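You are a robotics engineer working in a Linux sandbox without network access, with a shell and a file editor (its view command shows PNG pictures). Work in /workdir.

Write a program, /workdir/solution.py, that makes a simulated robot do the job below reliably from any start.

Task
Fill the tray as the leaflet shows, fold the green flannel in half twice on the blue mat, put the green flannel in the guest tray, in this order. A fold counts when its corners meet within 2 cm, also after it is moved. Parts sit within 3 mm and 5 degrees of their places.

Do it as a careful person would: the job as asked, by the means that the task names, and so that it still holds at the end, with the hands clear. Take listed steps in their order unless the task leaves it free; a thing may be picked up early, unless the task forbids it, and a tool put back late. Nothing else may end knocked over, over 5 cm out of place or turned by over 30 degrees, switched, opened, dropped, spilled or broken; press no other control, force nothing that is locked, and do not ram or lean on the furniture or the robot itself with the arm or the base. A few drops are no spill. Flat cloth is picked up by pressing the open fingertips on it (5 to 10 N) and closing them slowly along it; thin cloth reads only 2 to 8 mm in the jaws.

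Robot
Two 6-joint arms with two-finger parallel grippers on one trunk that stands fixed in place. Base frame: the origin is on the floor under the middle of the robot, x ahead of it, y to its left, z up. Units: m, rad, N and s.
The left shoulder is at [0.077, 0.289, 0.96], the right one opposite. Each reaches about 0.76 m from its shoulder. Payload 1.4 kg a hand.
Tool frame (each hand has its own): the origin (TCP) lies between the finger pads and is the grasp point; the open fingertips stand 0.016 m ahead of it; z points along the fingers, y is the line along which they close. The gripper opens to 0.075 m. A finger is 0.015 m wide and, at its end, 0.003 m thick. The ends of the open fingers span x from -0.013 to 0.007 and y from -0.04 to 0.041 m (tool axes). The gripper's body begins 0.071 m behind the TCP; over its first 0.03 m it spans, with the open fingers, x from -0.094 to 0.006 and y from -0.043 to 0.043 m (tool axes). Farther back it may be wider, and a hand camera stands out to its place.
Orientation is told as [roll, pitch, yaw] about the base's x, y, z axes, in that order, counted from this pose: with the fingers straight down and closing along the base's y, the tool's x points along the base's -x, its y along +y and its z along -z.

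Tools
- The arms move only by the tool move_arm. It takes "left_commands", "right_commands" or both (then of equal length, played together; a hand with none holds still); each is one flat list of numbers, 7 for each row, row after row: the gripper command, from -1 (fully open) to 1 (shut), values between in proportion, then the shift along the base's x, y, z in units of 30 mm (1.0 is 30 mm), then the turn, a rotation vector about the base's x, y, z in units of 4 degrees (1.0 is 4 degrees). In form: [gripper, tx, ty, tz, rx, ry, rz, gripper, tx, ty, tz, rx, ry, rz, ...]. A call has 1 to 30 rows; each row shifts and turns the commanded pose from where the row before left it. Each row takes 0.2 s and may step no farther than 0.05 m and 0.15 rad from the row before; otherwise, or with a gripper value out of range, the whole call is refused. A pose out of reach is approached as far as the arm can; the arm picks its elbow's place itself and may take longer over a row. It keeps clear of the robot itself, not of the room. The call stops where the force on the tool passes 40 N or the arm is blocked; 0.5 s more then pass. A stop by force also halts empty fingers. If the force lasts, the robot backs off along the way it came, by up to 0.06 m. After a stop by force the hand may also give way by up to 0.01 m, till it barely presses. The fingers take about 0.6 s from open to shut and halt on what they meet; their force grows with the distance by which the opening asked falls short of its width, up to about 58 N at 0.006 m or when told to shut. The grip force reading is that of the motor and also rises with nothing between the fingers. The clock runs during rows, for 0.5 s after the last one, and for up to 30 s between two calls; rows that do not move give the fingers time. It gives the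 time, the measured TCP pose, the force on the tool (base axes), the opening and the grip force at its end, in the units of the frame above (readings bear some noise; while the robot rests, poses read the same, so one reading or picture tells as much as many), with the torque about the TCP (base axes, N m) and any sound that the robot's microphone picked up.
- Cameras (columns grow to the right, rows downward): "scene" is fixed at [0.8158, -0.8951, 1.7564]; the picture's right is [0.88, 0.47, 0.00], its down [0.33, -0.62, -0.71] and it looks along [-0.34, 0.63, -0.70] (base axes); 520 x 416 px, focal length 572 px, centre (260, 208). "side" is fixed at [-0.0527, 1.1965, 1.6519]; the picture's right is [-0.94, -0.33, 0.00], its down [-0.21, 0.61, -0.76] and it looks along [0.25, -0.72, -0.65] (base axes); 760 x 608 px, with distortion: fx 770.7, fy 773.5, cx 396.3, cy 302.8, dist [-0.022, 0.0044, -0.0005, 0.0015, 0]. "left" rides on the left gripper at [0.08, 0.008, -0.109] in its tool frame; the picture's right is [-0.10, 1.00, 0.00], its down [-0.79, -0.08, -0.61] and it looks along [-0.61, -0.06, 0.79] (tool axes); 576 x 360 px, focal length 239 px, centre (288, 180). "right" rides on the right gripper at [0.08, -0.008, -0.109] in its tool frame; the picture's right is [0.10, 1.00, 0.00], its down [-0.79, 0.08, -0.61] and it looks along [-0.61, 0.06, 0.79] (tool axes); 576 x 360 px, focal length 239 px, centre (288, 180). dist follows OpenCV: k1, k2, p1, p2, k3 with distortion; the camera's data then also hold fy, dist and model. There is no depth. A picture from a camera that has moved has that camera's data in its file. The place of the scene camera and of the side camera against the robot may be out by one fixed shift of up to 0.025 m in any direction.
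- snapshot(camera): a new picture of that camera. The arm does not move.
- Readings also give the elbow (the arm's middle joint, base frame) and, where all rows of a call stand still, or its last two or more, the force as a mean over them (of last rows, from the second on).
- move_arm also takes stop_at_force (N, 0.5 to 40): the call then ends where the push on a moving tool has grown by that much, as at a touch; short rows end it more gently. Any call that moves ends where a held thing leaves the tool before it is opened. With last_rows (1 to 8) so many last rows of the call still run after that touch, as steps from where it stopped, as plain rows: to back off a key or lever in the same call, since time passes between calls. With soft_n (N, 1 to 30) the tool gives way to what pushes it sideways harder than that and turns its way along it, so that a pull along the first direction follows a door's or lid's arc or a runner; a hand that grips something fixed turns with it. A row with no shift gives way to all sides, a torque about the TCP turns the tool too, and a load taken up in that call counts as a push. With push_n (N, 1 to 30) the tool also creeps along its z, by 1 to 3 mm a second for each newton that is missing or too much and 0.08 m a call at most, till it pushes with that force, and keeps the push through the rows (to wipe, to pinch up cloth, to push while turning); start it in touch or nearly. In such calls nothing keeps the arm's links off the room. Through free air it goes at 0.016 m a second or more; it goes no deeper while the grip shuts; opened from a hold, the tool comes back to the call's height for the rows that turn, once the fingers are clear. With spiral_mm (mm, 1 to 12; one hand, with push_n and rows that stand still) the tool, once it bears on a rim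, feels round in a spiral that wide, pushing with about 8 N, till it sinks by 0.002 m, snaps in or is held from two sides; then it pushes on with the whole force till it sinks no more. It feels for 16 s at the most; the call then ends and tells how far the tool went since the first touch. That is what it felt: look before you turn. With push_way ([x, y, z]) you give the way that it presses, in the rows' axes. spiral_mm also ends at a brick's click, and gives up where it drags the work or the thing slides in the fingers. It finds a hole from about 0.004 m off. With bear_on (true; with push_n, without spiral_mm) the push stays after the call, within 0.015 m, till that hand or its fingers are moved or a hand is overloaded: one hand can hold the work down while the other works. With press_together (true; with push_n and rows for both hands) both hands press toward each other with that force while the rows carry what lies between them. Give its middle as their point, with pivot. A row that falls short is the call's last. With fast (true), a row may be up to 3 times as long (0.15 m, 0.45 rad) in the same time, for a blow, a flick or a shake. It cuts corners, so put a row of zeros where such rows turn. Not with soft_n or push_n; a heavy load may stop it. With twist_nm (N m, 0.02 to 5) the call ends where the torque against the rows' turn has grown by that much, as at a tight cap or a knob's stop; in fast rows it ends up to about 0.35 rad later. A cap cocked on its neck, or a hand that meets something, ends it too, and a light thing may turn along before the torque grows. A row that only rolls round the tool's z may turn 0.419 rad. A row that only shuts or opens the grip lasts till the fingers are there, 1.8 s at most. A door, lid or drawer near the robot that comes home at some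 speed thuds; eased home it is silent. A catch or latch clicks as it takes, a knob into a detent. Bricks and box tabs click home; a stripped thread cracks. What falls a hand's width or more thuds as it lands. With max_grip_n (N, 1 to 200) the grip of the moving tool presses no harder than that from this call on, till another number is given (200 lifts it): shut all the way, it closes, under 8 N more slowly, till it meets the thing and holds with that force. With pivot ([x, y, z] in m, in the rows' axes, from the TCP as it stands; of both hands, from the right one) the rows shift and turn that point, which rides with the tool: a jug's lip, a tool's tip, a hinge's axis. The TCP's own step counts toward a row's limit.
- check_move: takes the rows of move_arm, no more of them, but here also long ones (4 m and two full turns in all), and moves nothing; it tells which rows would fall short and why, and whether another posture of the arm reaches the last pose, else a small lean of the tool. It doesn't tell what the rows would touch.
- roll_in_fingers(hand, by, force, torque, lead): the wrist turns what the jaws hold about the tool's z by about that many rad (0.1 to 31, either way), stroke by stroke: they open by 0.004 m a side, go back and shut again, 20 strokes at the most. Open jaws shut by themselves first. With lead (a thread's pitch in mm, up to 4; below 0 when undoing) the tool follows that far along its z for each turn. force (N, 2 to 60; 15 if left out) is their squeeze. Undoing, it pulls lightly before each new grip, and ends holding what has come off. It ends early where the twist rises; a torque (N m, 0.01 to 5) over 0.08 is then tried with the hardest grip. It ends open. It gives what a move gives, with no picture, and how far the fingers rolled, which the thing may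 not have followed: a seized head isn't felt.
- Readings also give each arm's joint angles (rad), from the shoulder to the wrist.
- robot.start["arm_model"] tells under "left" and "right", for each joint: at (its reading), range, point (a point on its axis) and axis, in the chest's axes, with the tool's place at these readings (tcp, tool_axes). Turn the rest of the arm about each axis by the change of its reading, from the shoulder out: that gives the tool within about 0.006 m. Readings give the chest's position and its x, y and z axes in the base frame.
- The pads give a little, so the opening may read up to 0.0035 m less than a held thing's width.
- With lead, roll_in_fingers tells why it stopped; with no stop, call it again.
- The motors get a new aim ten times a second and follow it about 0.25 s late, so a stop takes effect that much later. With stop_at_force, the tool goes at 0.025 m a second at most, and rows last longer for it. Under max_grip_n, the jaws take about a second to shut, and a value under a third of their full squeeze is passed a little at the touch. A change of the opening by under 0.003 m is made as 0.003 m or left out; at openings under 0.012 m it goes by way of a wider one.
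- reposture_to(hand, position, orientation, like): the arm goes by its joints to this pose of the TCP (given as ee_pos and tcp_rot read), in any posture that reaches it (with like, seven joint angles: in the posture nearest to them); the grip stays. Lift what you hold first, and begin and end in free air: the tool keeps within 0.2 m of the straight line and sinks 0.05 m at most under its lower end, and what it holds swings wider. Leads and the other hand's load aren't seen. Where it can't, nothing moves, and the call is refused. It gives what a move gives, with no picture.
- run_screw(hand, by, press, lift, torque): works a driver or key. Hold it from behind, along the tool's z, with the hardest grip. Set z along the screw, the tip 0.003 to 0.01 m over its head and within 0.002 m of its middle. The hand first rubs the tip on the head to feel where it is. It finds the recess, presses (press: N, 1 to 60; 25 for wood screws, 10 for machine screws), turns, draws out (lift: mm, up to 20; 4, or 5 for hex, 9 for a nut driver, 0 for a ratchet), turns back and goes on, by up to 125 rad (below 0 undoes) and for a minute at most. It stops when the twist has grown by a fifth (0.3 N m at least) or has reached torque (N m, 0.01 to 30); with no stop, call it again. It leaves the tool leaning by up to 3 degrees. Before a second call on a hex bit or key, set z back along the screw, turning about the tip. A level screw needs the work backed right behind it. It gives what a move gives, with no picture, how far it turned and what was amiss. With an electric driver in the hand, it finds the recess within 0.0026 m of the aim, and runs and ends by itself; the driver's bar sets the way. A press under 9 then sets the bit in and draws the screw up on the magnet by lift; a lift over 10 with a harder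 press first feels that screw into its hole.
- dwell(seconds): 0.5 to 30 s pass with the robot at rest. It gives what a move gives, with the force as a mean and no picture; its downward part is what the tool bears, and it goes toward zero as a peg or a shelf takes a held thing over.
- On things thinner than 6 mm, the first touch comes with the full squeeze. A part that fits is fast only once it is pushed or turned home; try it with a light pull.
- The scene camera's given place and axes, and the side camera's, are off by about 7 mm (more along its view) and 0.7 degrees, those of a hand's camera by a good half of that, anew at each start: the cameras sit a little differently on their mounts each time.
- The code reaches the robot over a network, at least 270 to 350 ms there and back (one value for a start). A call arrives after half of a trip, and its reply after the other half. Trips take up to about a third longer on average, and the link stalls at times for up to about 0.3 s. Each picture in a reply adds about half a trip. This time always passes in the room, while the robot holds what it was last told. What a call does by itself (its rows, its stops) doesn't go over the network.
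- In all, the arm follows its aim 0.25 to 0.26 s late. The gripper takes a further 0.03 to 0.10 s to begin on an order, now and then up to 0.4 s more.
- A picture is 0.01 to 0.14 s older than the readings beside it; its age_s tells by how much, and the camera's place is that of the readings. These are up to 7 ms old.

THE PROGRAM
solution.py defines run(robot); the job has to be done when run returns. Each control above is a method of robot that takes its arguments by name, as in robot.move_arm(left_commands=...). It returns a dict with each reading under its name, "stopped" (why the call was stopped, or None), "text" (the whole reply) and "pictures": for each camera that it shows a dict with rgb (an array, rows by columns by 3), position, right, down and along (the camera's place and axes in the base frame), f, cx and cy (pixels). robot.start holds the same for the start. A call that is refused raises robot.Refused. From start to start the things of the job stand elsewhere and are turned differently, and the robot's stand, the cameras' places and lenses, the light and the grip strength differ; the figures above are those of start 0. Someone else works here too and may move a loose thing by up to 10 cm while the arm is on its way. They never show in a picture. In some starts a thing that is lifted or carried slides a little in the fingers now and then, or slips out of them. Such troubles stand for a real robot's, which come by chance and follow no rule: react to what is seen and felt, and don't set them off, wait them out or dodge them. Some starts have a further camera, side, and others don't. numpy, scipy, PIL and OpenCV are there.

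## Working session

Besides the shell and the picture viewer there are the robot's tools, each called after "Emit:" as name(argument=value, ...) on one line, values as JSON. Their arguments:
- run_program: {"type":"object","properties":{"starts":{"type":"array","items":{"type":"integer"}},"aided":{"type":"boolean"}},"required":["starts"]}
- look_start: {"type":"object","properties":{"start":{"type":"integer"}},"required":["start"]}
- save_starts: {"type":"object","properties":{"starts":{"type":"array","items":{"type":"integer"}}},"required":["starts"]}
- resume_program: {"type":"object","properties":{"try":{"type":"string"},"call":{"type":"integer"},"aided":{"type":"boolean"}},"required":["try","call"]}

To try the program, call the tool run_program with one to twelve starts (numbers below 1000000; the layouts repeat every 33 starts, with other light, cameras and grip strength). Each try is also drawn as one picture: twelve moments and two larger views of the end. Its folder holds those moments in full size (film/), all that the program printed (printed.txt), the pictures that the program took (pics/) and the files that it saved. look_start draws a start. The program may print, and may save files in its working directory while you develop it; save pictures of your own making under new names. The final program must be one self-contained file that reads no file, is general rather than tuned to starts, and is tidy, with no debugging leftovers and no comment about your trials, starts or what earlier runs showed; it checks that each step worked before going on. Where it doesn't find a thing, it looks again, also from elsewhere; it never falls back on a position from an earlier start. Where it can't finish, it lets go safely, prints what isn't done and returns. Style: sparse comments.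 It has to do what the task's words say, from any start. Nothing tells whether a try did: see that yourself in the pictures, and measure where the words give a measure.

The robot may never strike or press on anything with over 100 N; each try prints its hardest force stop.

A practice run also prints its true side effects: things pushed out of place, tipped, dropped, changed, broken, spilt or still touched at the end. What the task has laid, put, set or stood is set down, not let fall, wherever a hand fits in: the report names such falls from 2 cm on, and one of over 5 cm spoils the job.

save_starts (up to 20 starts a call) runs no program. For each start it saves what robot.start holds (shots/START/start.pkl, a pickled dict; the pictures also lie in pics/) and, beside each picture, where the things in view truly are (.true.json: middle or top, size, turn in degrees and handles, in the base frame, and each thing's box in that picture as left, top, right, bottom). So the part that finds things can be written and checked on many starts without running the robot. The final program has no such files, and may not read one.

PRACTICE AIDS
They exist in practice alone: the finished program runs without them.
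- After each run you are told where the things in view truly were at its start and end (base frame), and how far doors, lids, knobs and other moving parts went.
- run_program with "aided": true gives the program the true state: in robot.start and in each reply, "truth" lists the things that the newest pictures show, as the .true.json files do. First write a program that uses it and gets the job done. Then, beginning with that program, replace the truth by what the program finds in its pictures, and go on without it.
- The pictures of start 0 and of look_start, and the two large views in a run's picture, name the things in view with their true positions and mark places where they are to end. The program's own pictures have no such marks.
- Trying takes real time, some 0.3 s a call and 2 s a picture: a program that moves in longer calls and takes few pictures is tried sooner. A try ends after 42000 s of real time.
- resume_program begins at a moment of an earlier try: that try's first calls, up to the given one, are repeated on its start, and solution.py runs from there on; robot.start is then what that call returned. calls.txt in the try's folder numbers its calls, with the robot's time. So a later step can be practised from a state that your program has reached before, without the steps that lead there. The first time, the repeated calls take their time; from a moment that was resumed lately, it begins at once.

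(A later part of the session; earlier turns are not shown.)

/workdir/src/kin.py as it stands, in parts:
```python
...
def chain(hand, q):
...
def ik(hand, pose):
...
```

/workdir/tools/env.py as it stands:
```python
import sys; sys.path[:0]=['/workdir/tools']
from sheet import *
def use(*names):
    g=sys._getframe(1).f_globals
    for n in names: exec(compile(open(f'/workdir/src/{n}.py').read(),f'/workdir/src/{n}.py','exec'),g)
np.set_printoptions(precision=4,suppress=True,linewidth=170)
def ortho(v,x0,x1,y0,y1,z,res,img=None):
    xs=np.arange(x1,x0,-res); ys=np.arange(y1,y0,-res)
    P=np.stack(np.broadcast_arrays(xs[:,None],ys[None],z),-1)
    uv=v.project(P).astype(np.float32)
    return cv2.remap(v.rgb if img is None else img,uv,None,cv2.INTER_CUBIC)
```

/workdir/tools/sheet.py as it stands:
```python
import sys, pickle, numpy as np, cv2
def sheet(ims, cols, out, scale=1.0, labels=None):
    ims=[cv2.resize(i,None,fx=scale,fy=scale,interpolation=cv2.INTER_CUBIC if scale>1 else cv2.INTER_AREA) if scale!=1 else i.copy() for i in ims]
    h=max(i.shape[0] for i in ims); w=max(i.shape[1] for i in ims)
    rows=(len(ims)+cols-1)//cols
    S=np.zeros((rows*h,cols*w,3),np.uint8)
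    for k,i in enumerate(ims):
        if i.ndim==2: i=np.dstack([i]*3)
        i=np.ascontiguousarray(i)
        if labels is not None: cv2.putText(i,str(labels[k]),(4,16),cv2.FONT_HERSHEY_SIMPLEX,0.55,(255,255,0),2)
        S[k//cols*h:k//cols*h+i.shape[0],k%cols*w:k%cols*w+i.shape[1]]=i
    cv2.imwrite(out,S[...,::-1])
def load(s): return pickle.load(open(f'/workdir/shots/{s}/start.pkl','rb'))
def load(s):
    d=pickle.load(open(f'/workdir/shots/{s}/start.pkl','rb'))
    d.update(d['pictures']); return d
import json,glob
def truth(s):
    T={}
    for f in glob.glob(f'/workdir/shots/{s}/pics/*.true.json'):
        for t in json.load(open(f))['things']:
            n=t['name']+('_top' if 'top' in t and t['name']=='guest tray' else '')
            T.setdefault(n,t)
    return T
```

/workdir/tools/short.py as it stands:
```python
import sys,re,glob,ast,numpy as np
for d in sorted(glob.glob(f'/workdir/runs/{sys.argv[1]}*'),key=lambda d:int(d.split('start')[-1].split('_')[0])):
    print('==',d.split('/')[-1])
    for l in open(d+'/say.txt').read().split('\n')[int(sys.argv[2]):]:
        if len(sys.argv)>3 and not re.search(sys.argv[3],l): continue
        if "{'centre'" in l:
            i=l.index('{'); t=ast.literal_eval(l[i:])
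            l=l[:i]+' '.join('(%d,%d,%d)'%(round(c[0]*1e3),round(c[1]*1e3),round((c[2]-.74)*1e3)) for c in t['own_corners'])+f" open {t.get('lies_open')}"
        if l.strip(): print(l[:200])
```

```bash
cd /workdir; python3 tools/short.py 014_start4 6; cd tools; cat > k2.py <<'E'
from env import *
use('kin')
for f in sorted(glob.glob('/workdir/runs/014*/press.pkl')):
    log=pickle.load(open(f,'rb')); A=[];B=[];C=[]
    for tag,cmd,read,q0,r,pose in log:
        q=ik('left',read); qc=ik('left',cmd)
        tool,pts,ax=chain('left',q)
        J=np.hstack([np.cross(ax,tool[0]-pts),ax])
        A.append(qc-q);B.append(-J@np.r_[r.get('left_mean force',r['left_contact_force']),r['left_torque']])
    A=np.array(A);B=np.array(B)
    for j in range(6):
        k=np.polyfit(B[:,j],A[:,j],1); print(j,'K',round(1/k[0],1),'off mrad',round(k[1]*1e3,1),'res mrad',((A[:,j]-np.polyval(k,B[:,j])).std()*1e3).round(1),'range',np.ptp(A[:,j]).round(3),np.ptp(B[:,j]).round(2))
E
python3 k2.py
```

```text
== 014_start4
[16 35s] 0.015 [ 1.0127 -2.3309 18.4174] [ 0.003 -0.005 -0.003] [-0.5 -0.1  0.1]
[17 36s] 0.008 [ 1.5946 -2.4358 10.6664] [ 0.002 -0.004 -0.001] [-1.1 -0.4  1. ]
[18 38s] 0.002 [ 1.5921 -1.6297  5.3718] [ 0.002 -0.004  0.001] [ 0.6 -0.2  1. ]
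[19 40s] -0.003 [ 1.5701 -1.3258  0.8802] [ 0.002 -0.004  0.001] [-1.2 -0.7  2.4]
[20 42s] -0.008 [ 1.9885 -1.4008  0.468 ] [ 0.003 -0.005 -0.002] [-1.6 -1.5  4.6]
[21 43s] -0.013 [ 2.0583 -1.3471 -0.34  ] [ 0.003 -0.005 -0.002] [-1.9 -1.4  8.5]
[22 45s] -0.018 [ 1.9711 -1.2296 -0.7342] [ 0.003 -0.004 -0.001] [-1.8 -1.6 11.9]
[23 47s] -0.024 [ 1.6235 -1.3923 -1.7317] [ 0.005 -0.002 -0.001] [-3.1 -2.3 14.9]
[24 48s] closed [ 2.9348  0.135  -1.5425] [ 0.     0.003 -0.001] [-1.4 -0.5 14.8]
[25 50s] up [ 1.7594 -5.9937 27.6349]
[28 57s] 0.015 [-0.5595  0.9727 19.3267] [ 0.001 -0.006  0.001] [-0.3 -0.1  1.2]
[29 59s] 0.008 [-0.6895  0.4242 11.4956] [ 0.    -0.003  0.001] [-1.5 -0.1  0.4]
[30 61s] 0.002 [-0.0497  0.7407  5.3182] [-0.    -0.001  0.001] [-0.7  0.1 -0.1]
[31 62s] -0.003 [0.7815 1.1135 0.4607] [ 0.002 -0.004  0.001] [-0.8 -0.1  2. ]
[32 64s] -0.008 [ 0.8035  1.2343 -0.0328] [ 0.001 -0.005  0.001] [-0.8  0.6  4. ]
[33 66s] -0.013 [ 0.9152  1.6584 -0.4644] [ 0.001 -0.005  0.001] [0.1 0.8 5.8]
[34 67s] -0.018 [ 0.7287  1.9419 -0.9707] [ 0.001 -0.006  0.003] [-0.4 -0.3  7.7]
[35 69s] -0.024 [ 0.8671  1.4971 -1.6589] [ 0.    -0.006  0.001] [-1.4  0.1 10.1]
[36 71s] closed [ 1.7205  1.9299 -1.4976] [ 0.001 -0.006  0.005] [-1.4 -0.5  8.2]
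[37 72s] up [ 0.1608 -4.2147 26.4507]
[40 80s] 0.015 [ 0.1638  2.1542 18.303 ] [ 0.003 -0.002  0.012] [-1.  -0.5  0.3]
[41 82s] 0.008 [ 0.8332  1.801  13.2895] [ 0.006 -0.003  0.012] [-0.1  0.6  0.7]
[42 83s] 0.002 [1.0835 1.7392 7.2183] [ 0.003 -0.002  0.011] [0.1 0.6 0.6]
[43 85s] -0.003 [0.1262 1.8788 2.6262] [ 0.004 -0.001  0.014] [-1.2 -0.4  2.4]
[44 87s] -0.008 [-0.1042  2.0398  1.933 ] [ 0.004 -0.001  0.014] [-1.8 -1.3  5.7]
[45 88s] -0.013 [0.0268 1.9653 1.5369] [ 0.004 -0.001  0.012] [-1.8 -1.2  6.3]
[46 90s] -0.018 [0.2332 2.1779 0.9119] [ 0.004 -0.001  0.012] [-2.1 -1.2  9.2]
[47 92s] -0.024 [-0.04    2.1208  0.1291] [ 0.004 -0.001  0.012] [-3.4 -1.5 11.2]
[48 93s] closed [2.3984 2.8256 0.4505] [ 0.01  -0.011  0.011] [-5.9 -2.5 10. ]
[49 95s] up [-3.0336 -4.9453 25.8843]
[52 100s] 0.015 [ 0.2404 -0.3941 19.6384] [-0.002 -0.004  0.002] [-0.4 -0.4  0.5]
[53 102s] 0.008 [ 0.14    0.445  13.4658] [-0.002 -0.004  0.003] [-0.2  0.6  0.5]
[54 104s] 0.002 [-0.8937 -0.54    4.759 ] [-0.005  0.004  0.002] [-1.1  0.7  0.5]
[55 106s] -0.003 [0.2875 0.3132 3.798 ] [-0.004 -0.003  0.003] [-1.7 -0.4  3.5]
[56 107s] -0.008 [0.0083 0.4239 3.32  ] [-0.004 -0.003  0.003] [-4.1 -1.4  4.4]
[57 109s] -0.013 [0.2758 0.0608 2.3969] [-0.002 -0.002  0.004] [-6. -3.  8.]
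[58 110s] -0.018 [0.3031 0.287  1.89  ] [-0.    -0.001  0.005] [-5.3 -2.4 10.2]
[59 112s] -0.024 [0.0648 0.7271 0.9788] [ 0.003 -0.     0.009] [-8.7 -3.4 12.3]
[60 114s] closed [4.1386 2.6576 0.9854] [ 0.01  -0.016  0.008] [-7.4 -2.4 10.6]
[61 116s] up [-0.6454 -1.3767 27.8152]
[64 122s] 0.015 [ 1.2625 -3.5353 19.7842] [-0.001 -0.006 -0.01 ] [-0.8 -0.9  0.5]
[65 124s] 0.008 [ 1.8509 -3.4393 11.3666] [ 0.    -0.007 -0.01 ] [-0.5  0.3  1.1]
[66 125s] 0.002 [ 0.5928 -4.4989  4.428 ] [-0.001 -0.004 -0.009] [-1.1 -0.3  1. ]
[67 127s] -0.003 [ 0.6344 -3.7924  2.7153] [-0.002 -0.005 -0.01 ] [-1.  -0.2  3.1]
[68 129s] -0.008 [ 0.6253 -3.7843  1.8965] [-0.001 -0.004 -0.009] [-2.3 -1.   5.3]
[69 130s] -0.013 [ 0.3832 -3.5382  1.3903] [-0.001 -0.004 -0.009] [-1.2 -1.6  6.7]
[70 132s] -0.018 [ 0.9985 -4.1901  0.7913] [ 0.001 -0.003 -0.01 ] [-3.7 -2.2  9.8]
[71 134s] -0.024 [ 0.5194 -3.2022  0.3767] [ 0.002 -0.003 -0.007] [-4.7 -3.9 11.6]
[72 135s] closed [ 1.0252 -2.0224 -0.0179] [ 0.006 -0.003 -0.009] [-6.  -3.8 12.2]
[73 137s] up [-4.9444  0.4175 24.9547]
[73 137s] cpu 1.440657626
0 K 129.6 off mrad -0.7 res mrad 1.9 range 0.01 1.08
1 K 74.8 off mrad 0.2 res mrad 4.0 range 0.072 5.83
2 K 133.0 off mrad 5.6 res mrad 4.1 range 0.028 2.09
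3 K 19.4 off mrad -7.6 res mrad 11.4 range 0.086 1.76
4 K 69.5 off mrad 0.1 res mrad 5.0 range 0.029 0.33
5 K 21.3 off mrad -2.8 res mrad 3.0 range 0.02 0.18
0 K 147.6 off mrad -3.0 res mrad 1.7 range 0.01 1.04
1 K 81.0 off mrad 4.7 res mrad 6.4 range 0.077 5.42
2 K 136.1 off mrad -0.8 res mrad 4.7 range 0.035 2.88
3 K 28.6 off mrad -13.1 res mrad 19.8 range 0.088 1.65
4 K 33.0 off mrad 0.6 res mrad 5.3 range 0.033 0.52
5 K 18.7 off mrad -5.1 res mrad 3.0 range 0.014 0.2
```

```bash
cd /workdir && ls . src runs && cat mk.sh && wc -l src/*.py
```

```text
.:
__pycache__
mk.sh
pics
runs
shots
solution.py
src
start0
tools
v

runs:
003_start0
004_start0
004_start10
004_start2
005_start15
006_start10
007_start0
008_start0
009_start0
009_start3
010_start0
010_start3
010_start31
011_start0
011_start1
011_start10
011_start18
011_start23
011_start27
011_start3
011_start31
011_start5
012_start10
013_start10
014_start12
014_start4

src:
cam.py
dev.py
kin.py
rig.py
world.py
x1.py
x2.py
x3.py
x3b.py
x4.py
x5.py
x6.py
x7.py
x_base.py
#!/bin/bash
# usage: mk.sh part part ... (after the core)
cd /workdir; f=""; for n in kin cam world rig "$@"; do f="$f src/$n.py"; done; cat $f > solution.py; python3 -m py_compile solution.py && wc -l solution.py
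  134 src/cam.py
   64 src/dev.py
  201 src/kin.py
  230 src/rig.py
  265 src/world.py
   16 src/x1.py
   40 src/x2.py
  180 src/x3.py
   18 src/x3b.py
   42 src/x4.py
   25 src/x5.py
   21 src/x6.py
   24 src/x7.py
   45 src/x_base.py
 1305 total
```

```bash
cd /workdir && cat src/kin.py src/cam.py src/world.py
```

```text
"""Fill the guest tray, then flatten the flannel, fold it twice and lay it in the tray."""
import copy
import itertools

import cv2
import numpy as np
from scipy import ndimage
from scipy.spatial.transform import Rotation as Rot

TABLE = 0.74
UP = np.array([0.0, 0.0, 1.0])


class Trouble(Exception):
    pass


# ---------------------------------------------------------------- geometry

def rx(a):
    c, s = np.cos(a), np.sin(a)
    return np.array([[1, 0, 0], [0, c, -s], [0, s, c]])


def ry(a):
    c, s = np.cos(a), np.sin(a)
    return np.array([[c, 0, s], [0, 1, 0], [-s, 0, c]])


def rz(a):
    c, s = np.cos(a), np.sin(a)
    return np.array([[c, -s, 0], [s, c, 0], [0, 0, 1]])


def turn(vec):
    return cv2.Rodrigues(np.array(vec, float))[0]


def turn_vec(R):
    return Rot.from_matrix(R).as_rotvec()


def wrap(a, period=2 * np.pi):
    return (a + period / 2) % period - period / 2


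def norm(v):
    return np.linalg.norm(v, axis=-1)


def unit(v):
    return v / (norm(v)[..., None] + 1e-12)


def bearing(v):
    return np.arctan2(v[1], v[0])


def at(xy, z):
    return np.array([xy[0], xy[1], z])


def compose(a, b):
    return a[0] + a[1] @ b[0], a[1] @ b[1]


def invert(a):
    return -a[1].T @ a[0], a[1].T


def carry(pose, points):
    return np.asarray(points) @ pose[1].T + pose[0]


def nudged(pose, twist):
    return pose[0] + twist[:3], turn(twist[3:6]) @ pose[1]


def shifted(pose, shift):
    return pose[0] + shift, pose[1]


def gap(a, b):
    return np.r_[a[0] - b[0], turn_vec(a[1] @ b[1].T)]


def between(a, b, share):
    return nudged(a, gap(b, a) * share)


def flat_pose(xy_yaw, z=TABLE):
    return at(xy_yaw, z), rz(xy_yaw[2])


# ---------------------------------------------------------------- arms

DOWN = np.diag([-1.0, 1.0, -1.0])
SIDE = {'left': 1.0, 'right': -1.0}
Q_LOW = np.array([-2.583, -1.536, 0.035, -1.536, 0.035, -2.059])
Q_HIGH = np.array([3.019, 2.059, 3.054, 1.536, 3.107, 2.059])
UPPER, FORE, FORE_BEND, WRIST = 0.264, np.hypot(0.245, 0.06), np.arctan2(0.06, 0.245), 0.074
TCP_FROM_WRIST = np.array([0.044, 0.0, 0.1663])
LINK_MASS = np.array([1.5, 1.0, 0.47, 0.4, 0.6])
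JAW = 0.075
TIP = 0.016


def tool_rot(heading, lean, spin=0.0):
    """Fingers down, leaning forward along the heading, then spun about their own line."""
    return rz(heading) @ ry(-lean) @ rz(spin) @ DOWN


def arm_base(hand):
    return np.array([0.06, 0.3 * SIDE[hand], 0.96])


def chain(hand, q):
    s = -SIDE[hand]
    R1 = rz(s * q[0])
    shoulder = arm_base(hand) + 0.02 * R1[:, 0]
    elbow = shoulder + UPPER * (R1 @ ry(q[1]))[:, 2]
    wrist = elbow + FORE * (R1 @ ry(q[1] + q[2] - FORE_BEND))[:, 2]
    R4 = R1 @ ry(q[1] + q[2] + q[3] - np.pi)
    centre = wrist - WRIST * R4[:, 2]
    R5 = R4 @ rx(-s * (q[4] - np.pi / 2))
    R = R5 @ rz(-s * q[5]) @ DOWN
    points = np.array([arm_base(hand), shoulder, elbow, wrist, centre, centre])
    axes = np.array([s * UP, R1[:, 1], R1[:, 1], R1[:, 1], -s * R4[:, 0], -s * R5[:, 2]])
    return (centre + R @ TCP_FROM_WRIST, R), points, axes


def fk(hand, q):
    return chain(hand, q)[0]


def ik(hand, pose):
    p, R = pose
    s = -SIDE[hand]
    c = p - R @ TCP_FROM_WRIST - arm_base(hand)
    yaw = bearing(c)
    M = rz(-yaw) @ R @ DOWN
    side = -np.arcsin(min(1.0, max(-1.0, M[1, 2])))
    pitch = np.arctan2(M[0, 2], M[2, 2])
    spin = np.arctan2(M[1, 0], M[1, 1])
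    r = np.hypot(c[0], c[1]) - 0.02 + WRIST * np.sin(pitch)
    z = c[2] + WRIST * np.cos(pitch)
    bend = (r * r + z * z - UPPER ** 2 - FORE ** 2) / (2 * UPPER * FORE)
    if abs(bend) > 1:
        return None
    bend = np.arccos(bend)
    lift = np.arctan2(r, z) - np.arctan2(FORE * np.sin(bend), UPPER + FORE * np.cos(bend))
    elbow = bend + FORE_BEND
    return np.array([s * yaw, lift, elbow, wrap(pitch + np.pi - lift - elbow), np.pi / 2 - s * side, -s * spin])


def slack(q):
    """How far the joints are from their ends and from the stretched elbow."""
    if q is None:
        return -1.0
    return min((q - Q_LOW).min(), (Q_HIGH - q).min(), (q[2] - FORE_BEND - 0.2) / 2)


def gravity_torques(tool, points, axes):
    R = tool[1]
    centres = np.vstack([(points[1:4] + points[2:5]) / 2, points[4] + 0.02 * R[:, 2], points[4] + R @ [0.01, 0, 0.08]])
    arms = centres[None] - points[:, None]
    torques = 9.8 * LINK_MASS * (arms[..., 0] * axes[:, None, 1] - arms[..., 1] * axes[:, None, 0])
    return np.triu(torques, -1).sum(1)


# An arm's errors: joint zeros, sag per N m, play, then the twists of its foot and of its tool.
FLAW_MEAN = np.radians(np.r_[np.zeros(6), 0, 0.04, 0.04, 0.38, 1.2, 0, -0.17, 0, 0, 0, -0.06, 0, np.zeros(4), -0.8, np.zeros(7)])
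FLAW_SPREAD = np.r_[np.radians([0.4, 0.5, 0.5, 2.5, 2.5, 2.5, 0.01, 0.04, 0.06, 0.15, 0.5, 0.01, 0.06, 0.04, 0.05, 0.05, 0.05, 0.06]),
                    0.012, 0.008, 0.004, np.radians([0.4, 0.4, 0.3]), np.full(3, 0.0012), np.radians([0.3, 0.3, 0.3])]


def flawed(hand, flaws, read, q, sense):
    """The tool's true pose for a read one, and its derivative by the flaws."""
    tool, points, axes = chain(hand, q)
    load = gravity_torques(tool, points, axes)
    slips = flaws[:6] + flaws[6:12] * load + flaws[12:18] * sense
    p, R = compose(read, (flaws[24:27], turn(flaws[27:30])))
    for point, axis, slip in zip(points[::-1], axes[::-1], slips[::-1]):
        T = turn(axis * slip)
        p, R = point + T @ (p - point), T @ R
    T = turn(flaws[21:24])
    p, R = points[0] + T @ (p - points[0]) + flaws[18:21], T @ R
    joints = np.hstack([np.cross(axes, tool[0] - points), axes]).T
    foot = np.eye(6)
    foot[:3, 3:] = np.cross(np.eye(3), p - points[0]).T
    return (p, R), np.hstack([joints, joints * load, joints * sense, foot, np.kron(np.eye(2), R)])


# A finger's slices in the tool's frame: z, x of its far edge, thickness.
FINGER = np.array([[0.016, -0.007, 0.0035], [-0.011, -0.030, 0.008], [-0.025, -0.044, 0.014],
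                   [-0.040, -0.066, 0.020], [-0.048, -0.095, 0.023], [-0.071, -0.095, 0.025]])
FINGER_NEAR = 0.006


def finger_corners(opening, side):
    return np.array([[[x, side * (opening / 2 + y), z] for x in (far, FINGER_NEAR) for y in (0, thick)] for z, far, thick in FINGER])


# ---------------------------------------------------------------- pictures

def sample(image, uv):
    flat = np.clip(uv, -9e3, 9e3).astype(np.float32).reshape(-1, 2)
    grid = np.resize(flat, (len(flat) // 1024 + 1, 1024, 2))
    out = cv2.remap(image, grid, None, cv2.INTER_LINEAR, borderMode=cv2.BORDER_REPLICATE)
    return out.reshape(-1, *image.shape[2:])[:len(flat)].reshape(uv.shape[:-1] + image.shape[2:])


def slopes(image, blur):
    soft = cv2.GaussianBlur(image, (0, 0), blur)
    return np.dstack([cv2.Sobel(soft, -1, 1, 0), cv2.Sobel(soft, -1, 0, 1)]) / 8


def across(image, uv, normals, reach):
    """Profiles of an image across edge points, in quarter pixels, and their offsets."""
    offsets = np.arange(-reach - 1.5, reach + 1.51, 0.25)
    along = normals[:, ::-1] * [1, -1]
    line = uv[:, None] + offsets[:, None] * normals[:, None]
    return sum(sample(image, line + k * along[:, None]) for k in (-1, 0, 1)) / 3, offsets


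def rises(profiles):
    return 4 * ndimage.gaussian_filter1d(profiles, 2.5, axis=1, order=1)


def peaks(strength, offsets):
    """Where along each profile the strength peaks, and how high; 0 if it does so at an end."""
    strength, offsets = strength[:, 5:-5], offsets[5:-5]
    best = strength.argmax(1)
    i = np.clip(best, 1, len(offsets) - 2)
    a, b, c = (strength[np.arange(len(i)), i + k] for k in (-1, 0, 1))
    return offsets[i] + 0.125 * np.clip((a - c) / np.minimum(a - 2 * b + c, -1e-9), -1, 1), b * (best == i)


class View:
    def __init__(self, picture):
        self.rgb = np.ascontiguousarray(picture['rgb'], np.uint8)
        self.focal = np.array([picture['f'], picture.get('fy', picture['f'])], float)
        self.centre = np.array([picture['cx'], picture['cy']], float) - 0.5
        if np.any(picture.get('dist', 0)):
            K = np.vstack([np.c_[np.diag(self.focal), self.centre], UP])
            self.rgb = cv2.undistort(self.rgb, K, np.array(picture['dist'], float))
        axes = np.array([picture['right'], picture['down'], picture['along']]).T
        self.given = self.pose = np.array(picture['position'], float), Rot.from_matrix(axes).as_matrix()
        self.colour = self.rgb.astype(np.float32) + 4
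        self.light = self.colour[..., 0] + self.colour[..., 1]
        self.blue = (self.colour[..., 2] - self.colour[..., 0]) / (1.5 * np.percentile(self.colour[::4, ::4], 75))
        self.free = np.ones(self.rgb.shape[:2], np.uint8)

    def lens(self):
        """A copy without the pixels."""
        bare = copy.copy(self)
        bare.rgb = bare.colour = bare.light = bare.blue = bare.free = None
        return bare

    def local(self, points, pose=None):
        p, R = pose or self.pose
        return (np.asarray(points) - p) @ R

    def project(self, points, pose=None):
        c = self.local(points, pose)
        return c[..., :2] / np.maximum(c[..., 2:], 1e-3) * self.focal + self.centre

    def rays(self, uv):
        xy = (np.asarray(uv, float) - self.centre) / self.focal
        return np.concatenate([xy, np.ones_like(xy[..., :1])], -1) @ self.pose[1].T

    def on_plane(self, uv, z):
        d = self.rays(uv)
        return self.pose[0] + d * ((z - self.pose[0][2]) / np.minimum(d[..., 2:], -1e-6))

    def sees(self, uv, border=3):
        h, w = self.free.shape
        u, v = np.moveaxis(np.round(np.clip(uv, -9e3, 9e3)).astype(int), -1, 0)
        inside = (u >= border) & (u < w - border) & (v >= border) & (v < h - border)
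        return inside & (self.free[np.clip(v, 0, h - 1), np.clip(u, 0, w - 1)] > 0)

    def normals(self, points, tangents, pose=None):
        t = unit(self.project(points + 1e-4 * tangents, pose) - self.project(points, pose))
        return t[:, ::-1] * [-1, 1]

    def pull(self, points, normals, pose=None):
        """How far points move along their picture normals per metre that they move in the room."""
        c = self.local(points, pose)
        n = normals * self.focal / c[:, 2:]
        return np.c_[n, -(n * c[:, :2]).sum(1) / c[:, 2]] @ (pose or self.pose)[1].T

    def hull(self, points, pose=None, grow=0):
        mask = np.zeros_like(self.free)
        corners = cv2.convexHull(np.round(np.clip(self.project(points, pose), -3e3, 3e3) * 8).astype(np.int32))
        cv2.fillConvexPoly(mask, corners, 1, shift=3)
        if grow:
            cv2.polylines(mask, [corners], True, 1, 2 * grow, shift=3)
        return mask > 0

    def mask_gripper(self, mount, opening):
        for side in (-1, 1):
            slices = finger_corners(opening, side)
            for pair in zip(slices, slices[1:]):
                self.free[self.hull(np.vstack(pair), mount, 2)] = 0
        body = list(itertools.product((-0.095, 0.008), (-0.046, 0.046), (-0.058, -0.1)))
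        self.free[self.hull(body, mount, 2)] = 0


# Edges of the open fingers as their camera sees them, in mm in the tool's frame.
FINGER_EDGES = np.array([
    [5.1, -39.8, 15.8, 5.1, -44.5, -10.8], [5.3, -44.2, -10.9, 5.6, -59.4, -47.8], [-6.5, -37.2, 15.4, 2.3, -37.5, 16.2],
    [-44.7, -38.8, -27.8, -4.9, -36.7, 16.7], [5.5, 38.6, 15.9, -3.7, 38.1, 14.7], [-5.2, 37.6, 15.8, -52.6, 40.5, -37.2],
    [5.1, 45.7, -11.1, 5.0, 41.0, 15.7], [5.5, 62.8, -53.2, 5.3, 45.4, -11.2], [5.2, -38.4, 15.1, 7.1, -40.3, 14.1],
    [5.8, 41.1, 15.3, 4.3, 38.4, 15.7], [11.9, -56.3, -55.6, 3.6, -61.8, -67.6], [7.7, 61.3, -60.0, 7.5, 61.1, -53.9]]) / 1000


def fit_mount(views, mount):
    """The camera's true pose in the tool's frame, from the outline of the open fingers."""
    view, image = views[0], np.mean([v.light for v in views], 0)
    spans = [(e[:3], e[3:], np.linspace(0.15, 0.85, max(3, int(norm(e[3:] - e[:3]) / 0.003)))) for e in FINGER_EDGES]
    points = np.vstack([a + shares[:, None] * (b - a) for a, b, shares in spans])
    normals = view.normals(points, np.vstack([np.tile(unit(b - a), (len(shares), 1)) for a, b, shares in spans]), mount)
    shifts = np.array(list(itertools.product(np.arange(-0.011, 0.0111, 0.001), repeat=3)))
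    slope = sample(slopes(np.sqrt(image), 2), view.project(points[::2] - shifts[:, None], mount))
    twist = np.r_[shifts[np.clip((slope * normals[::2]).sum(-1), -0.15, 0.35).sum(1).argmax()], 0, 0, 0]
    prior = np.diag(0.2 / np.repeat([0.004, 0.004], 3) ** 2)
    for reach in (4, 4, 3, 3, 2, 2, 2):
        pose = nudged(mount, twist)
        profiles, offsets = across(image, view.project(points, pose), normals, reach)
        miss, strength = peaks(rises(profiles), offsets)
        weight = (strength > 10) / (1 + (miss / (0.2 * reach)) ** 2)
        pull = view.pull(points, normals, pose)
        J = -np.c_[pull, np.cross(points - pose[0], pull)]
        twist = twist + np.linalg.solve(J.T * weight @ J + prior, J.T @ (weight * miss) - prior @ twist)
    return nudged(mount, twist)


# ---------------------------------------------------------------- tray and mat

TRAY_HALF, TRAY_HIGH = np.array([0.165, 0.108]), 0.028
BAY, BAY_HALF, BAY_FLOOR = np.array([-0.057, 0.0]), 0.1, 0.008
HOLES = [((0.139, 0.078), 0.016), ((0.139, 0.026), 0.016), ((0.139, -0.026), 0.016), ((0.139, -0.078), 0.013)]
POT_SEAT, DISH_SEAT = (0.081, -0.056), (0.081, 0.048)
POT_FLOOR, DISH_FLOOR, HOLE_FLOOR = 0.015, 0.021, 0.008
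MAT_HALF = np.array([0.21, 0.28])
RIM, FOOT, HOLE, HEM = range(4)


def circle(centre, radius, count):
    a = np.arange(count) * 2 * np.pi / count
    normals = np.c_[np.cos(a), np.sin(a)]
    return np.array(centre) + radius * normals, normals


def oblong(centre, half, step, cut=0.004):
    points, normals = [], []
    for n in np.array([(1.0, 0.0), (-1.0, 0.0), (0.0, 1.0), (0.0, -1.0)]):
        along = np.abs(n[::-1])
        length = along @ half - cut
        for t in np.linspace(-length, length, int(2 * length / step)):
            points.append(centre + n * half + t * along)
            normals.append(n)
    return np.array(points), np.array(normals)


def table_edges():
    """Rows of: point, the way its wall faces, kind, and the hole or seat that it belongs to."""
    rows = []

    def add(outline, facing, z, kind, seat=-1):
        points, normals = outline
        rows.append(np.c_[points, np.full(len(points), z), facing * normals, np.tile([0, kind, seat], (len(points), 1))])

    for k, (centre, radius) in enumerate(HOLES):
        add(circle(centre, radius - 0.00015, 24), -1, TRAY_HIGH, HOLE, k)
    for seat, outline, facing, floor in ((4, circle(POT_SEAT, 0.0249, 36), -1, POT_FLOOR),
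                                         (5, oblong(DISH_SEAT, np.array([0.028, 0.04]), 0.004), -1, DISH_FLOOR),
                                         (-1, oblong(BAY, np.full(2, BAY_HALF), 0.006, 0.008), -1, BAY_FLOOR),
                                         (-1, oblong((0, 0), TRAY_HALF, 0.007), 1, 0.0)):
        add(outline, facing, TRAY_HIGH, RIM, seat)
        add(outline, facing, floor, FOOT, seat)
    add(oblong((0, 0), MAT_HALF + 0.0001, 0.011), 1, 0.0003, HEM)
    return np.vstack(rows)


EDGES = table_edges()
EDGE_KIND, EDGE_SEAT = EDGES[:, 6].astype(int), EDGES[:, 7].astype(int)
ON_MAT = EDGE_KIND == HEM


def placed_edges(tray, mat, chosen=slice(None)):
    rows, on_mat = EDGES[chosen], ON_MAT[chosen, None]
    points = np.where(on_mat, carry(flat_pose(mat), rows[:, :3]), carry(flat_pose(tray), rows[:, :3]))
    return points, np.where(on_mat, rows[:, 3:6] @ rz(mat[2]).T, rows[:, 3:6] @ rz(tray[2]).T)


def scan_table(view, on_mat, centre, span):
    """Search a picture for the mat or the tray; gives x, y, yaw and how well it matched."""
    step, pad = 0.003, 130
    count = (np.array(span) / step).astype(int)
    xs, ys = (c + step * np.arange(-n - pad, n + pad + 1) for c, n in zip(centre, count))
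    z = TABLE + (0 if on_mat else TRAY_HIGH)
    uv = view.project(np.stack(np.broadcast_arrays(xs[:, None], ys[None], z), -1))
    plan = sample(view.blue if on_mat else np.log(view.light), uv)
    slope = slopes(plan, 1.6 if on_mat else 1.0)[..., ::-1] * view.sees(uv, 6)[..., None]
    slope /= np.maximum(norm(slope), 0.035 if on_mat else 0.08)[..., None]
    rows = EDGES[ON_MAT if on_mat else (EDGE_KIND == RIM) | (EDGE_KIND == HOLE)][::2]
    best = (-np.inf, None)
    for yaw in np.radians(np.arange(-20, 20.1, 2.5)):
        points, facing = rows[:, :3] @ rz(yaw).T, rows[:, 3:6] @ rz(yaw).T
        shown = (facing @ unit(view.pose[0] - at(centre, z)) > 0.15) | (rows[:, 6] >= HOLE)
        score = 0
        for (i, j), n in zip(np.round(points[shown, :2] / step).astype(int) + pad, facing[shown, :2].astype(np.float32)):
            window = slope[i:i + 2 * count[0] + 1, j:j + 2 * count[1] + 1]
            score = score - window[..., 0] * n[0] - window[..., 1] * n[1]
        i, j = np.unravel_index(score.argmax(), score.shape)
        best = max(best, (score[i, j] / shown.sum(), (xs[i + pad], ys[j + pad], yaw)))
    return np.array(best[1]), best[0]


def is_wood(rgb):
    r, g, b = np.moveaxis(rgb, -1, 0)
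    return (r > 1.25 * b) & (g > 0.52 * r) & (g < 0.97 * r) & (g > 1.08 * b)


def expected_edges(view, pose, tray, mat, hidden):
    points, facing = placed_edges(tray, mat)
    uv = view.project(points, pose)
    shown = ((facing * unit(pose[0] - points)).sum(1) > 0.15) | (EDGE_KIND >= HOLE)
    chosen = np.flatnonzero(shown & view.sees(uv, 4) & (view.local(points, pose)[:, 2] > 0.03) & ~hidden)
    normals = view.normals(points[chosen], np.cross(UP, facing[chosen]), pose)
    outward = ((view.project(points + 1e-4 * facing, pose) - uv)[chosen] * normals).sum(1) > 0
    return chosen, uv[chosen], normals * np.where(outward == (EDGE_KIND[chosen] == FOOT), 1, -1)[:, None]


def find_edges(view, chosen, uv, normals, reach):
    hem = ON_MAT[chosen]
    light, offsets = across(view.light, uv, normals, reach)
    blue = across(view.blue, uv, normals, reach)[0]
    miss, strength = peaks(rises(np.where(hem[:, None], 1.5 * blue, light / light.mean(1, keepdims=True))), offsets)
    uv = uv + normals * miss[:, None]
    good = (strength > 0.08) & is_wood(sample(view.colour, uv + normals * np.where(hem, -2.5, 2.0)[:, None]))
    return chosen[good], uv[good], normals[good]


def edge_misfit(view, pose, tray, mat, found):
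    """Misses in pixels, and their derivatives by the camera's twist, the tray's and the mat's place."""
    chosen, uv, normals = found
    points = placed_edges(tray, mat, chosen)[0]
    pull = view.pull(points, normals, pose)
    places = [np.c_[pull[:, :2], np.cross(points - at(place, 0), pull)[:, 2]] * (ON_MAT[chosen, None] == is_mat)
              for place, is_mat in ((tray, False), (mat, True))]
    return ((uv - view.project(points, pose)) * normals).sum(1), np.c_[-pull, -np.cross(points - pose[0], pull), *places]


def edge_weights(miss, scale):
    return 1 / (2.5 * scale) ** 2 / (1 + (miss / scale) ** 2) ** 2


def match_edges(view, pose, tray, mat, spread, hidden):
    """The likeliest twist of the camera and shifts of tray and mat, and the edges that bear it out."""
    chosen, uv, normals = expected_edges(view, pose, tray, mat, hidden)
    if len(chosen) < 25:
        return None
    info = np.linalg.inv(spread)
    J = edge_misfit(view, pose, tray, mat, (chosen, uv, normals))[1]
    doubt = np.sqrt(np.percentile((J @ spread * J).sum(1), 80))
    guesses, reaches = [np.zeros(12)], (4, 3, 2, 2)
    if doubt > 2:
        reaches = (9, 7, 5, 4, 3, 2, 2)
        guesses += likely_guesses(view, pose, tray, mat, spread, chosen, normals, min(doubt / 3, 5))
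    best = None
    for x in guesses:
        for reach in reaches:
            seen = expected_edges(view, nudged(pose, x), tray + x[6:9], mat + x[9:], hidden)
            if len(seen[0]) < 15:
                break
            found = find_edges(view, *seen, reach)
            for scale in (reach / 2, reach / 3, reach / 4):
                miss, J = edge_misfit(view, nudged(pose, x), tray + x[6:9], mat + x[9:], found)
                weight = edge_weights(miss, scale)
                x = x + np.linalg.solve(J.T * weight @ J + info, J.T @ (weight * miss) - info @ x)
        else:
            close = np.abs(miss) < 0.6
            merit = close.sum() - 0.2 * len(seen[0]) - x @ info @ x
            if best is None or merit > best[0]:
                best = merit, x, tuple(a[np.abs(miss) < 1.2] for a in found), seen[0], found[0][close]
    return best and best[1:]


def likely_guesses(view, pose, tray, mat, spread, chosen, normals, blur):
    keep = EDGE_KIND[chosen] != FOOT
    chosen, normals = chosen[keep][::2], normals[keep][::2]
    points = placed_edges(tray, mat, chosen)[0]
    slope = np.dstack([slopes(np.log(view.light), blur), slopes(1.5 * view.blue, blur)]) * view.free[..., None]
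    rng = np.random.default_rng(0)
    xs = rng.multivariate_normal(np.zeros(12), 1.3 * spread, 4000)
    for narrowing in (0.3, 0.15, None):
        moves = np.where(ON_MAT[chosen, None], xs[:, None, 9:11], xs[:, None, 6:8])
        offsets = points + np.pad(moves, ((0, 0), (0, 0), (0, 1))) - (pose[0] + xs[:, None, :3])
        c = offsets @ (Rot.from_rotvec(xs[:, 3:6]).as_matrix() @ pose[1])
        uv = c[..., :2] / np.maximum(c[..., 2:], 1e-3) * view.focal + view.centre
        g = sample(slope, uv)
        g = (np.where(ON_MAT[chosen, None], g[..., 2:], g[..., :2]) * normals).sum(-1)
        order = np.argsort(-(np.clip(g * blur, -0.05, 0.12) * view.sees(uv)).sum(1))
        if narrowing:
            xs = np.repeat(xs[order[:60]], 40, 0) + narrowing * rng.multivariate_normal(np.zeros(12), spread, 2400)
    picked = []
    for k in order[:400]:
        if len(picked) < 5 and all(norm(uv[k] - uv[j]).mean() > 5 for j in picked):
            picked.append(k)
    return list(xs[picked])


class World:
    """The arms' flaws and the places of mat and tray, fitted to all hand pictures so far."""

    JITTER = np.diag(np.repeat([0.0005, 0.0012], 3) ** 2)
    FLAWS = {'left': slice(0, 30), 'right': slice(30, 60)}

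    def __init__(self, tray, mat):
        self.mean = np.r_[FLAW_MEAN, FLAW_MEAN, mat, tray]
        self.x = self.mean.copy()
        places = np.kron(np.ones((2, 2)), np.diag([0.02, 0.02, 0.015]) ** 2) + np.diag([0.005, 0.005, 0.015] * 2) ** 2
        self.prior = np.zeros((66, 66))
        self.prior[:60, :60], self.prior[60:, 60:] = np.diag(np.tile(FLAW_SPREAD, 2) ** -2), np.linalg.inv(places)
        self.spread = np.linalg.inv(self.prior)
        self.sightings = []
        self.filled = set()

    @property
    def mat(self):
        return self.x[60:63]

    @property
    def tray(self):
        return self.x[-3:]

    def flaws(self, hand):
        return self.x[self.FLAWS[hand]]

    def tray_may_move(self, by, to=None):
        n = len(self.x)
        start = self.tray if to is None else to
        self.mean = np.r_[self.mean, self.mean[-3:] + start - self.tray]
        self.x = np.r_[self.x, start]
        self.prior = np.pad(self.prior, (0, 3))
        self.prior[n - 3:, n - 3:] += np.kron([[1, -1], [-1, 1]], np.diag(np.array([by, by, 4 * by]) ** -2.0))
        self.solve(1)

    def camera(self, view, tray_at):
        """A hand camera's pose as the fit has it, and the derivative of it, tray and mat by the state."""
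        tool, by_flaws = flawed(view.hand, self.flaws(view.hand), *view.state)
        pose = compose(tool, view.mount)
        by_flaws[:3] += np.cross(by_flaws[3:].T, pose[0] - tool[0]).T
        D = np.zeros((12, len(self.x)))
        D[:6, self.FLAWS[view.hand]] = by_flaws
        D[6:9, tray_at:tray_at + 3] = D[9:, 60:63] = np.eye(3)
        return pose, D

    def hidden(self):
        return np.isin(EDGE_SEAT, list(self.filled))

    def sight(self, view):
        """Place a hand's view by the edges in it and learn from it; tells the share of the tray's edges that were met."""
        tray_at = len(self.x) - 3
        view.pose, D = self.camera(view, tray_at)
        spread = D @ self.spread @ D.T + np.pad(self.JITTER, (0, 6))
        match = match_edges(view, view.pose, self.tray, self.mat, spread, self.hidden())
        if match is None:
            return None
        x, found, seen, met = match
        if len(met) > max(25, 0.33 * len(seen)):
            self.sightings.append([view.lens(), found, tray_at, x[:6]])
            self.x = self.x + self.spread @ D.T @ np.linalg.solve(spread, x)
            self.sightings[-1][3] = gap(nudged(view.pose, x), self.camera(view, tray_at)[0])
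            self.solve(2)
            view.pose = nudged(self.camera(view, tray_at)[0], self.sightings[-1][3])
        on_tray = (~ON_MAT[seen]).sum()
        return (~ON_MAT[met]).sum() / on_tray if on_tray > 60 else None

    def solve(self, rounds):
        steady = np.linalg.inv(self.JITTER)
        for _ in range(rounds):
            H, g, backs = self.prior.copy(), self.prior @ (self.mean - self.x), []
            for view, found, tray_at, own in self.sightings:
                pose, D = self.camera(view, tray_at)
                miss, J = edge_misfit(view, nudged(pose, own), self.x[tray_at:tray_at + 3], self.mat, found)
                weight = edge_weights(miss, 0.5)
                A, b = J.T * weight @ J, J.T @ (weight * miss)
                K = np.linalg.inv(A[:6, :6] + steady)
                alone = K @ (b[:6] - steady @ own)
                H += D.T @ (A - A[:, :6] @ K @ A[:6]) @ D
                g += D.T @ (b - A[:, :6] @ alone)
                backs.append((alone, K @ A[:6] @ D))
            self.spread = np.linalg.inv(H)
            step = self.spread @ g
            self.x = self.x + step
            for sighting, (alone, follow) in zip(self.sightings, backs):
                sighting[3] = sighting[3] + alone - follow @ step
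```

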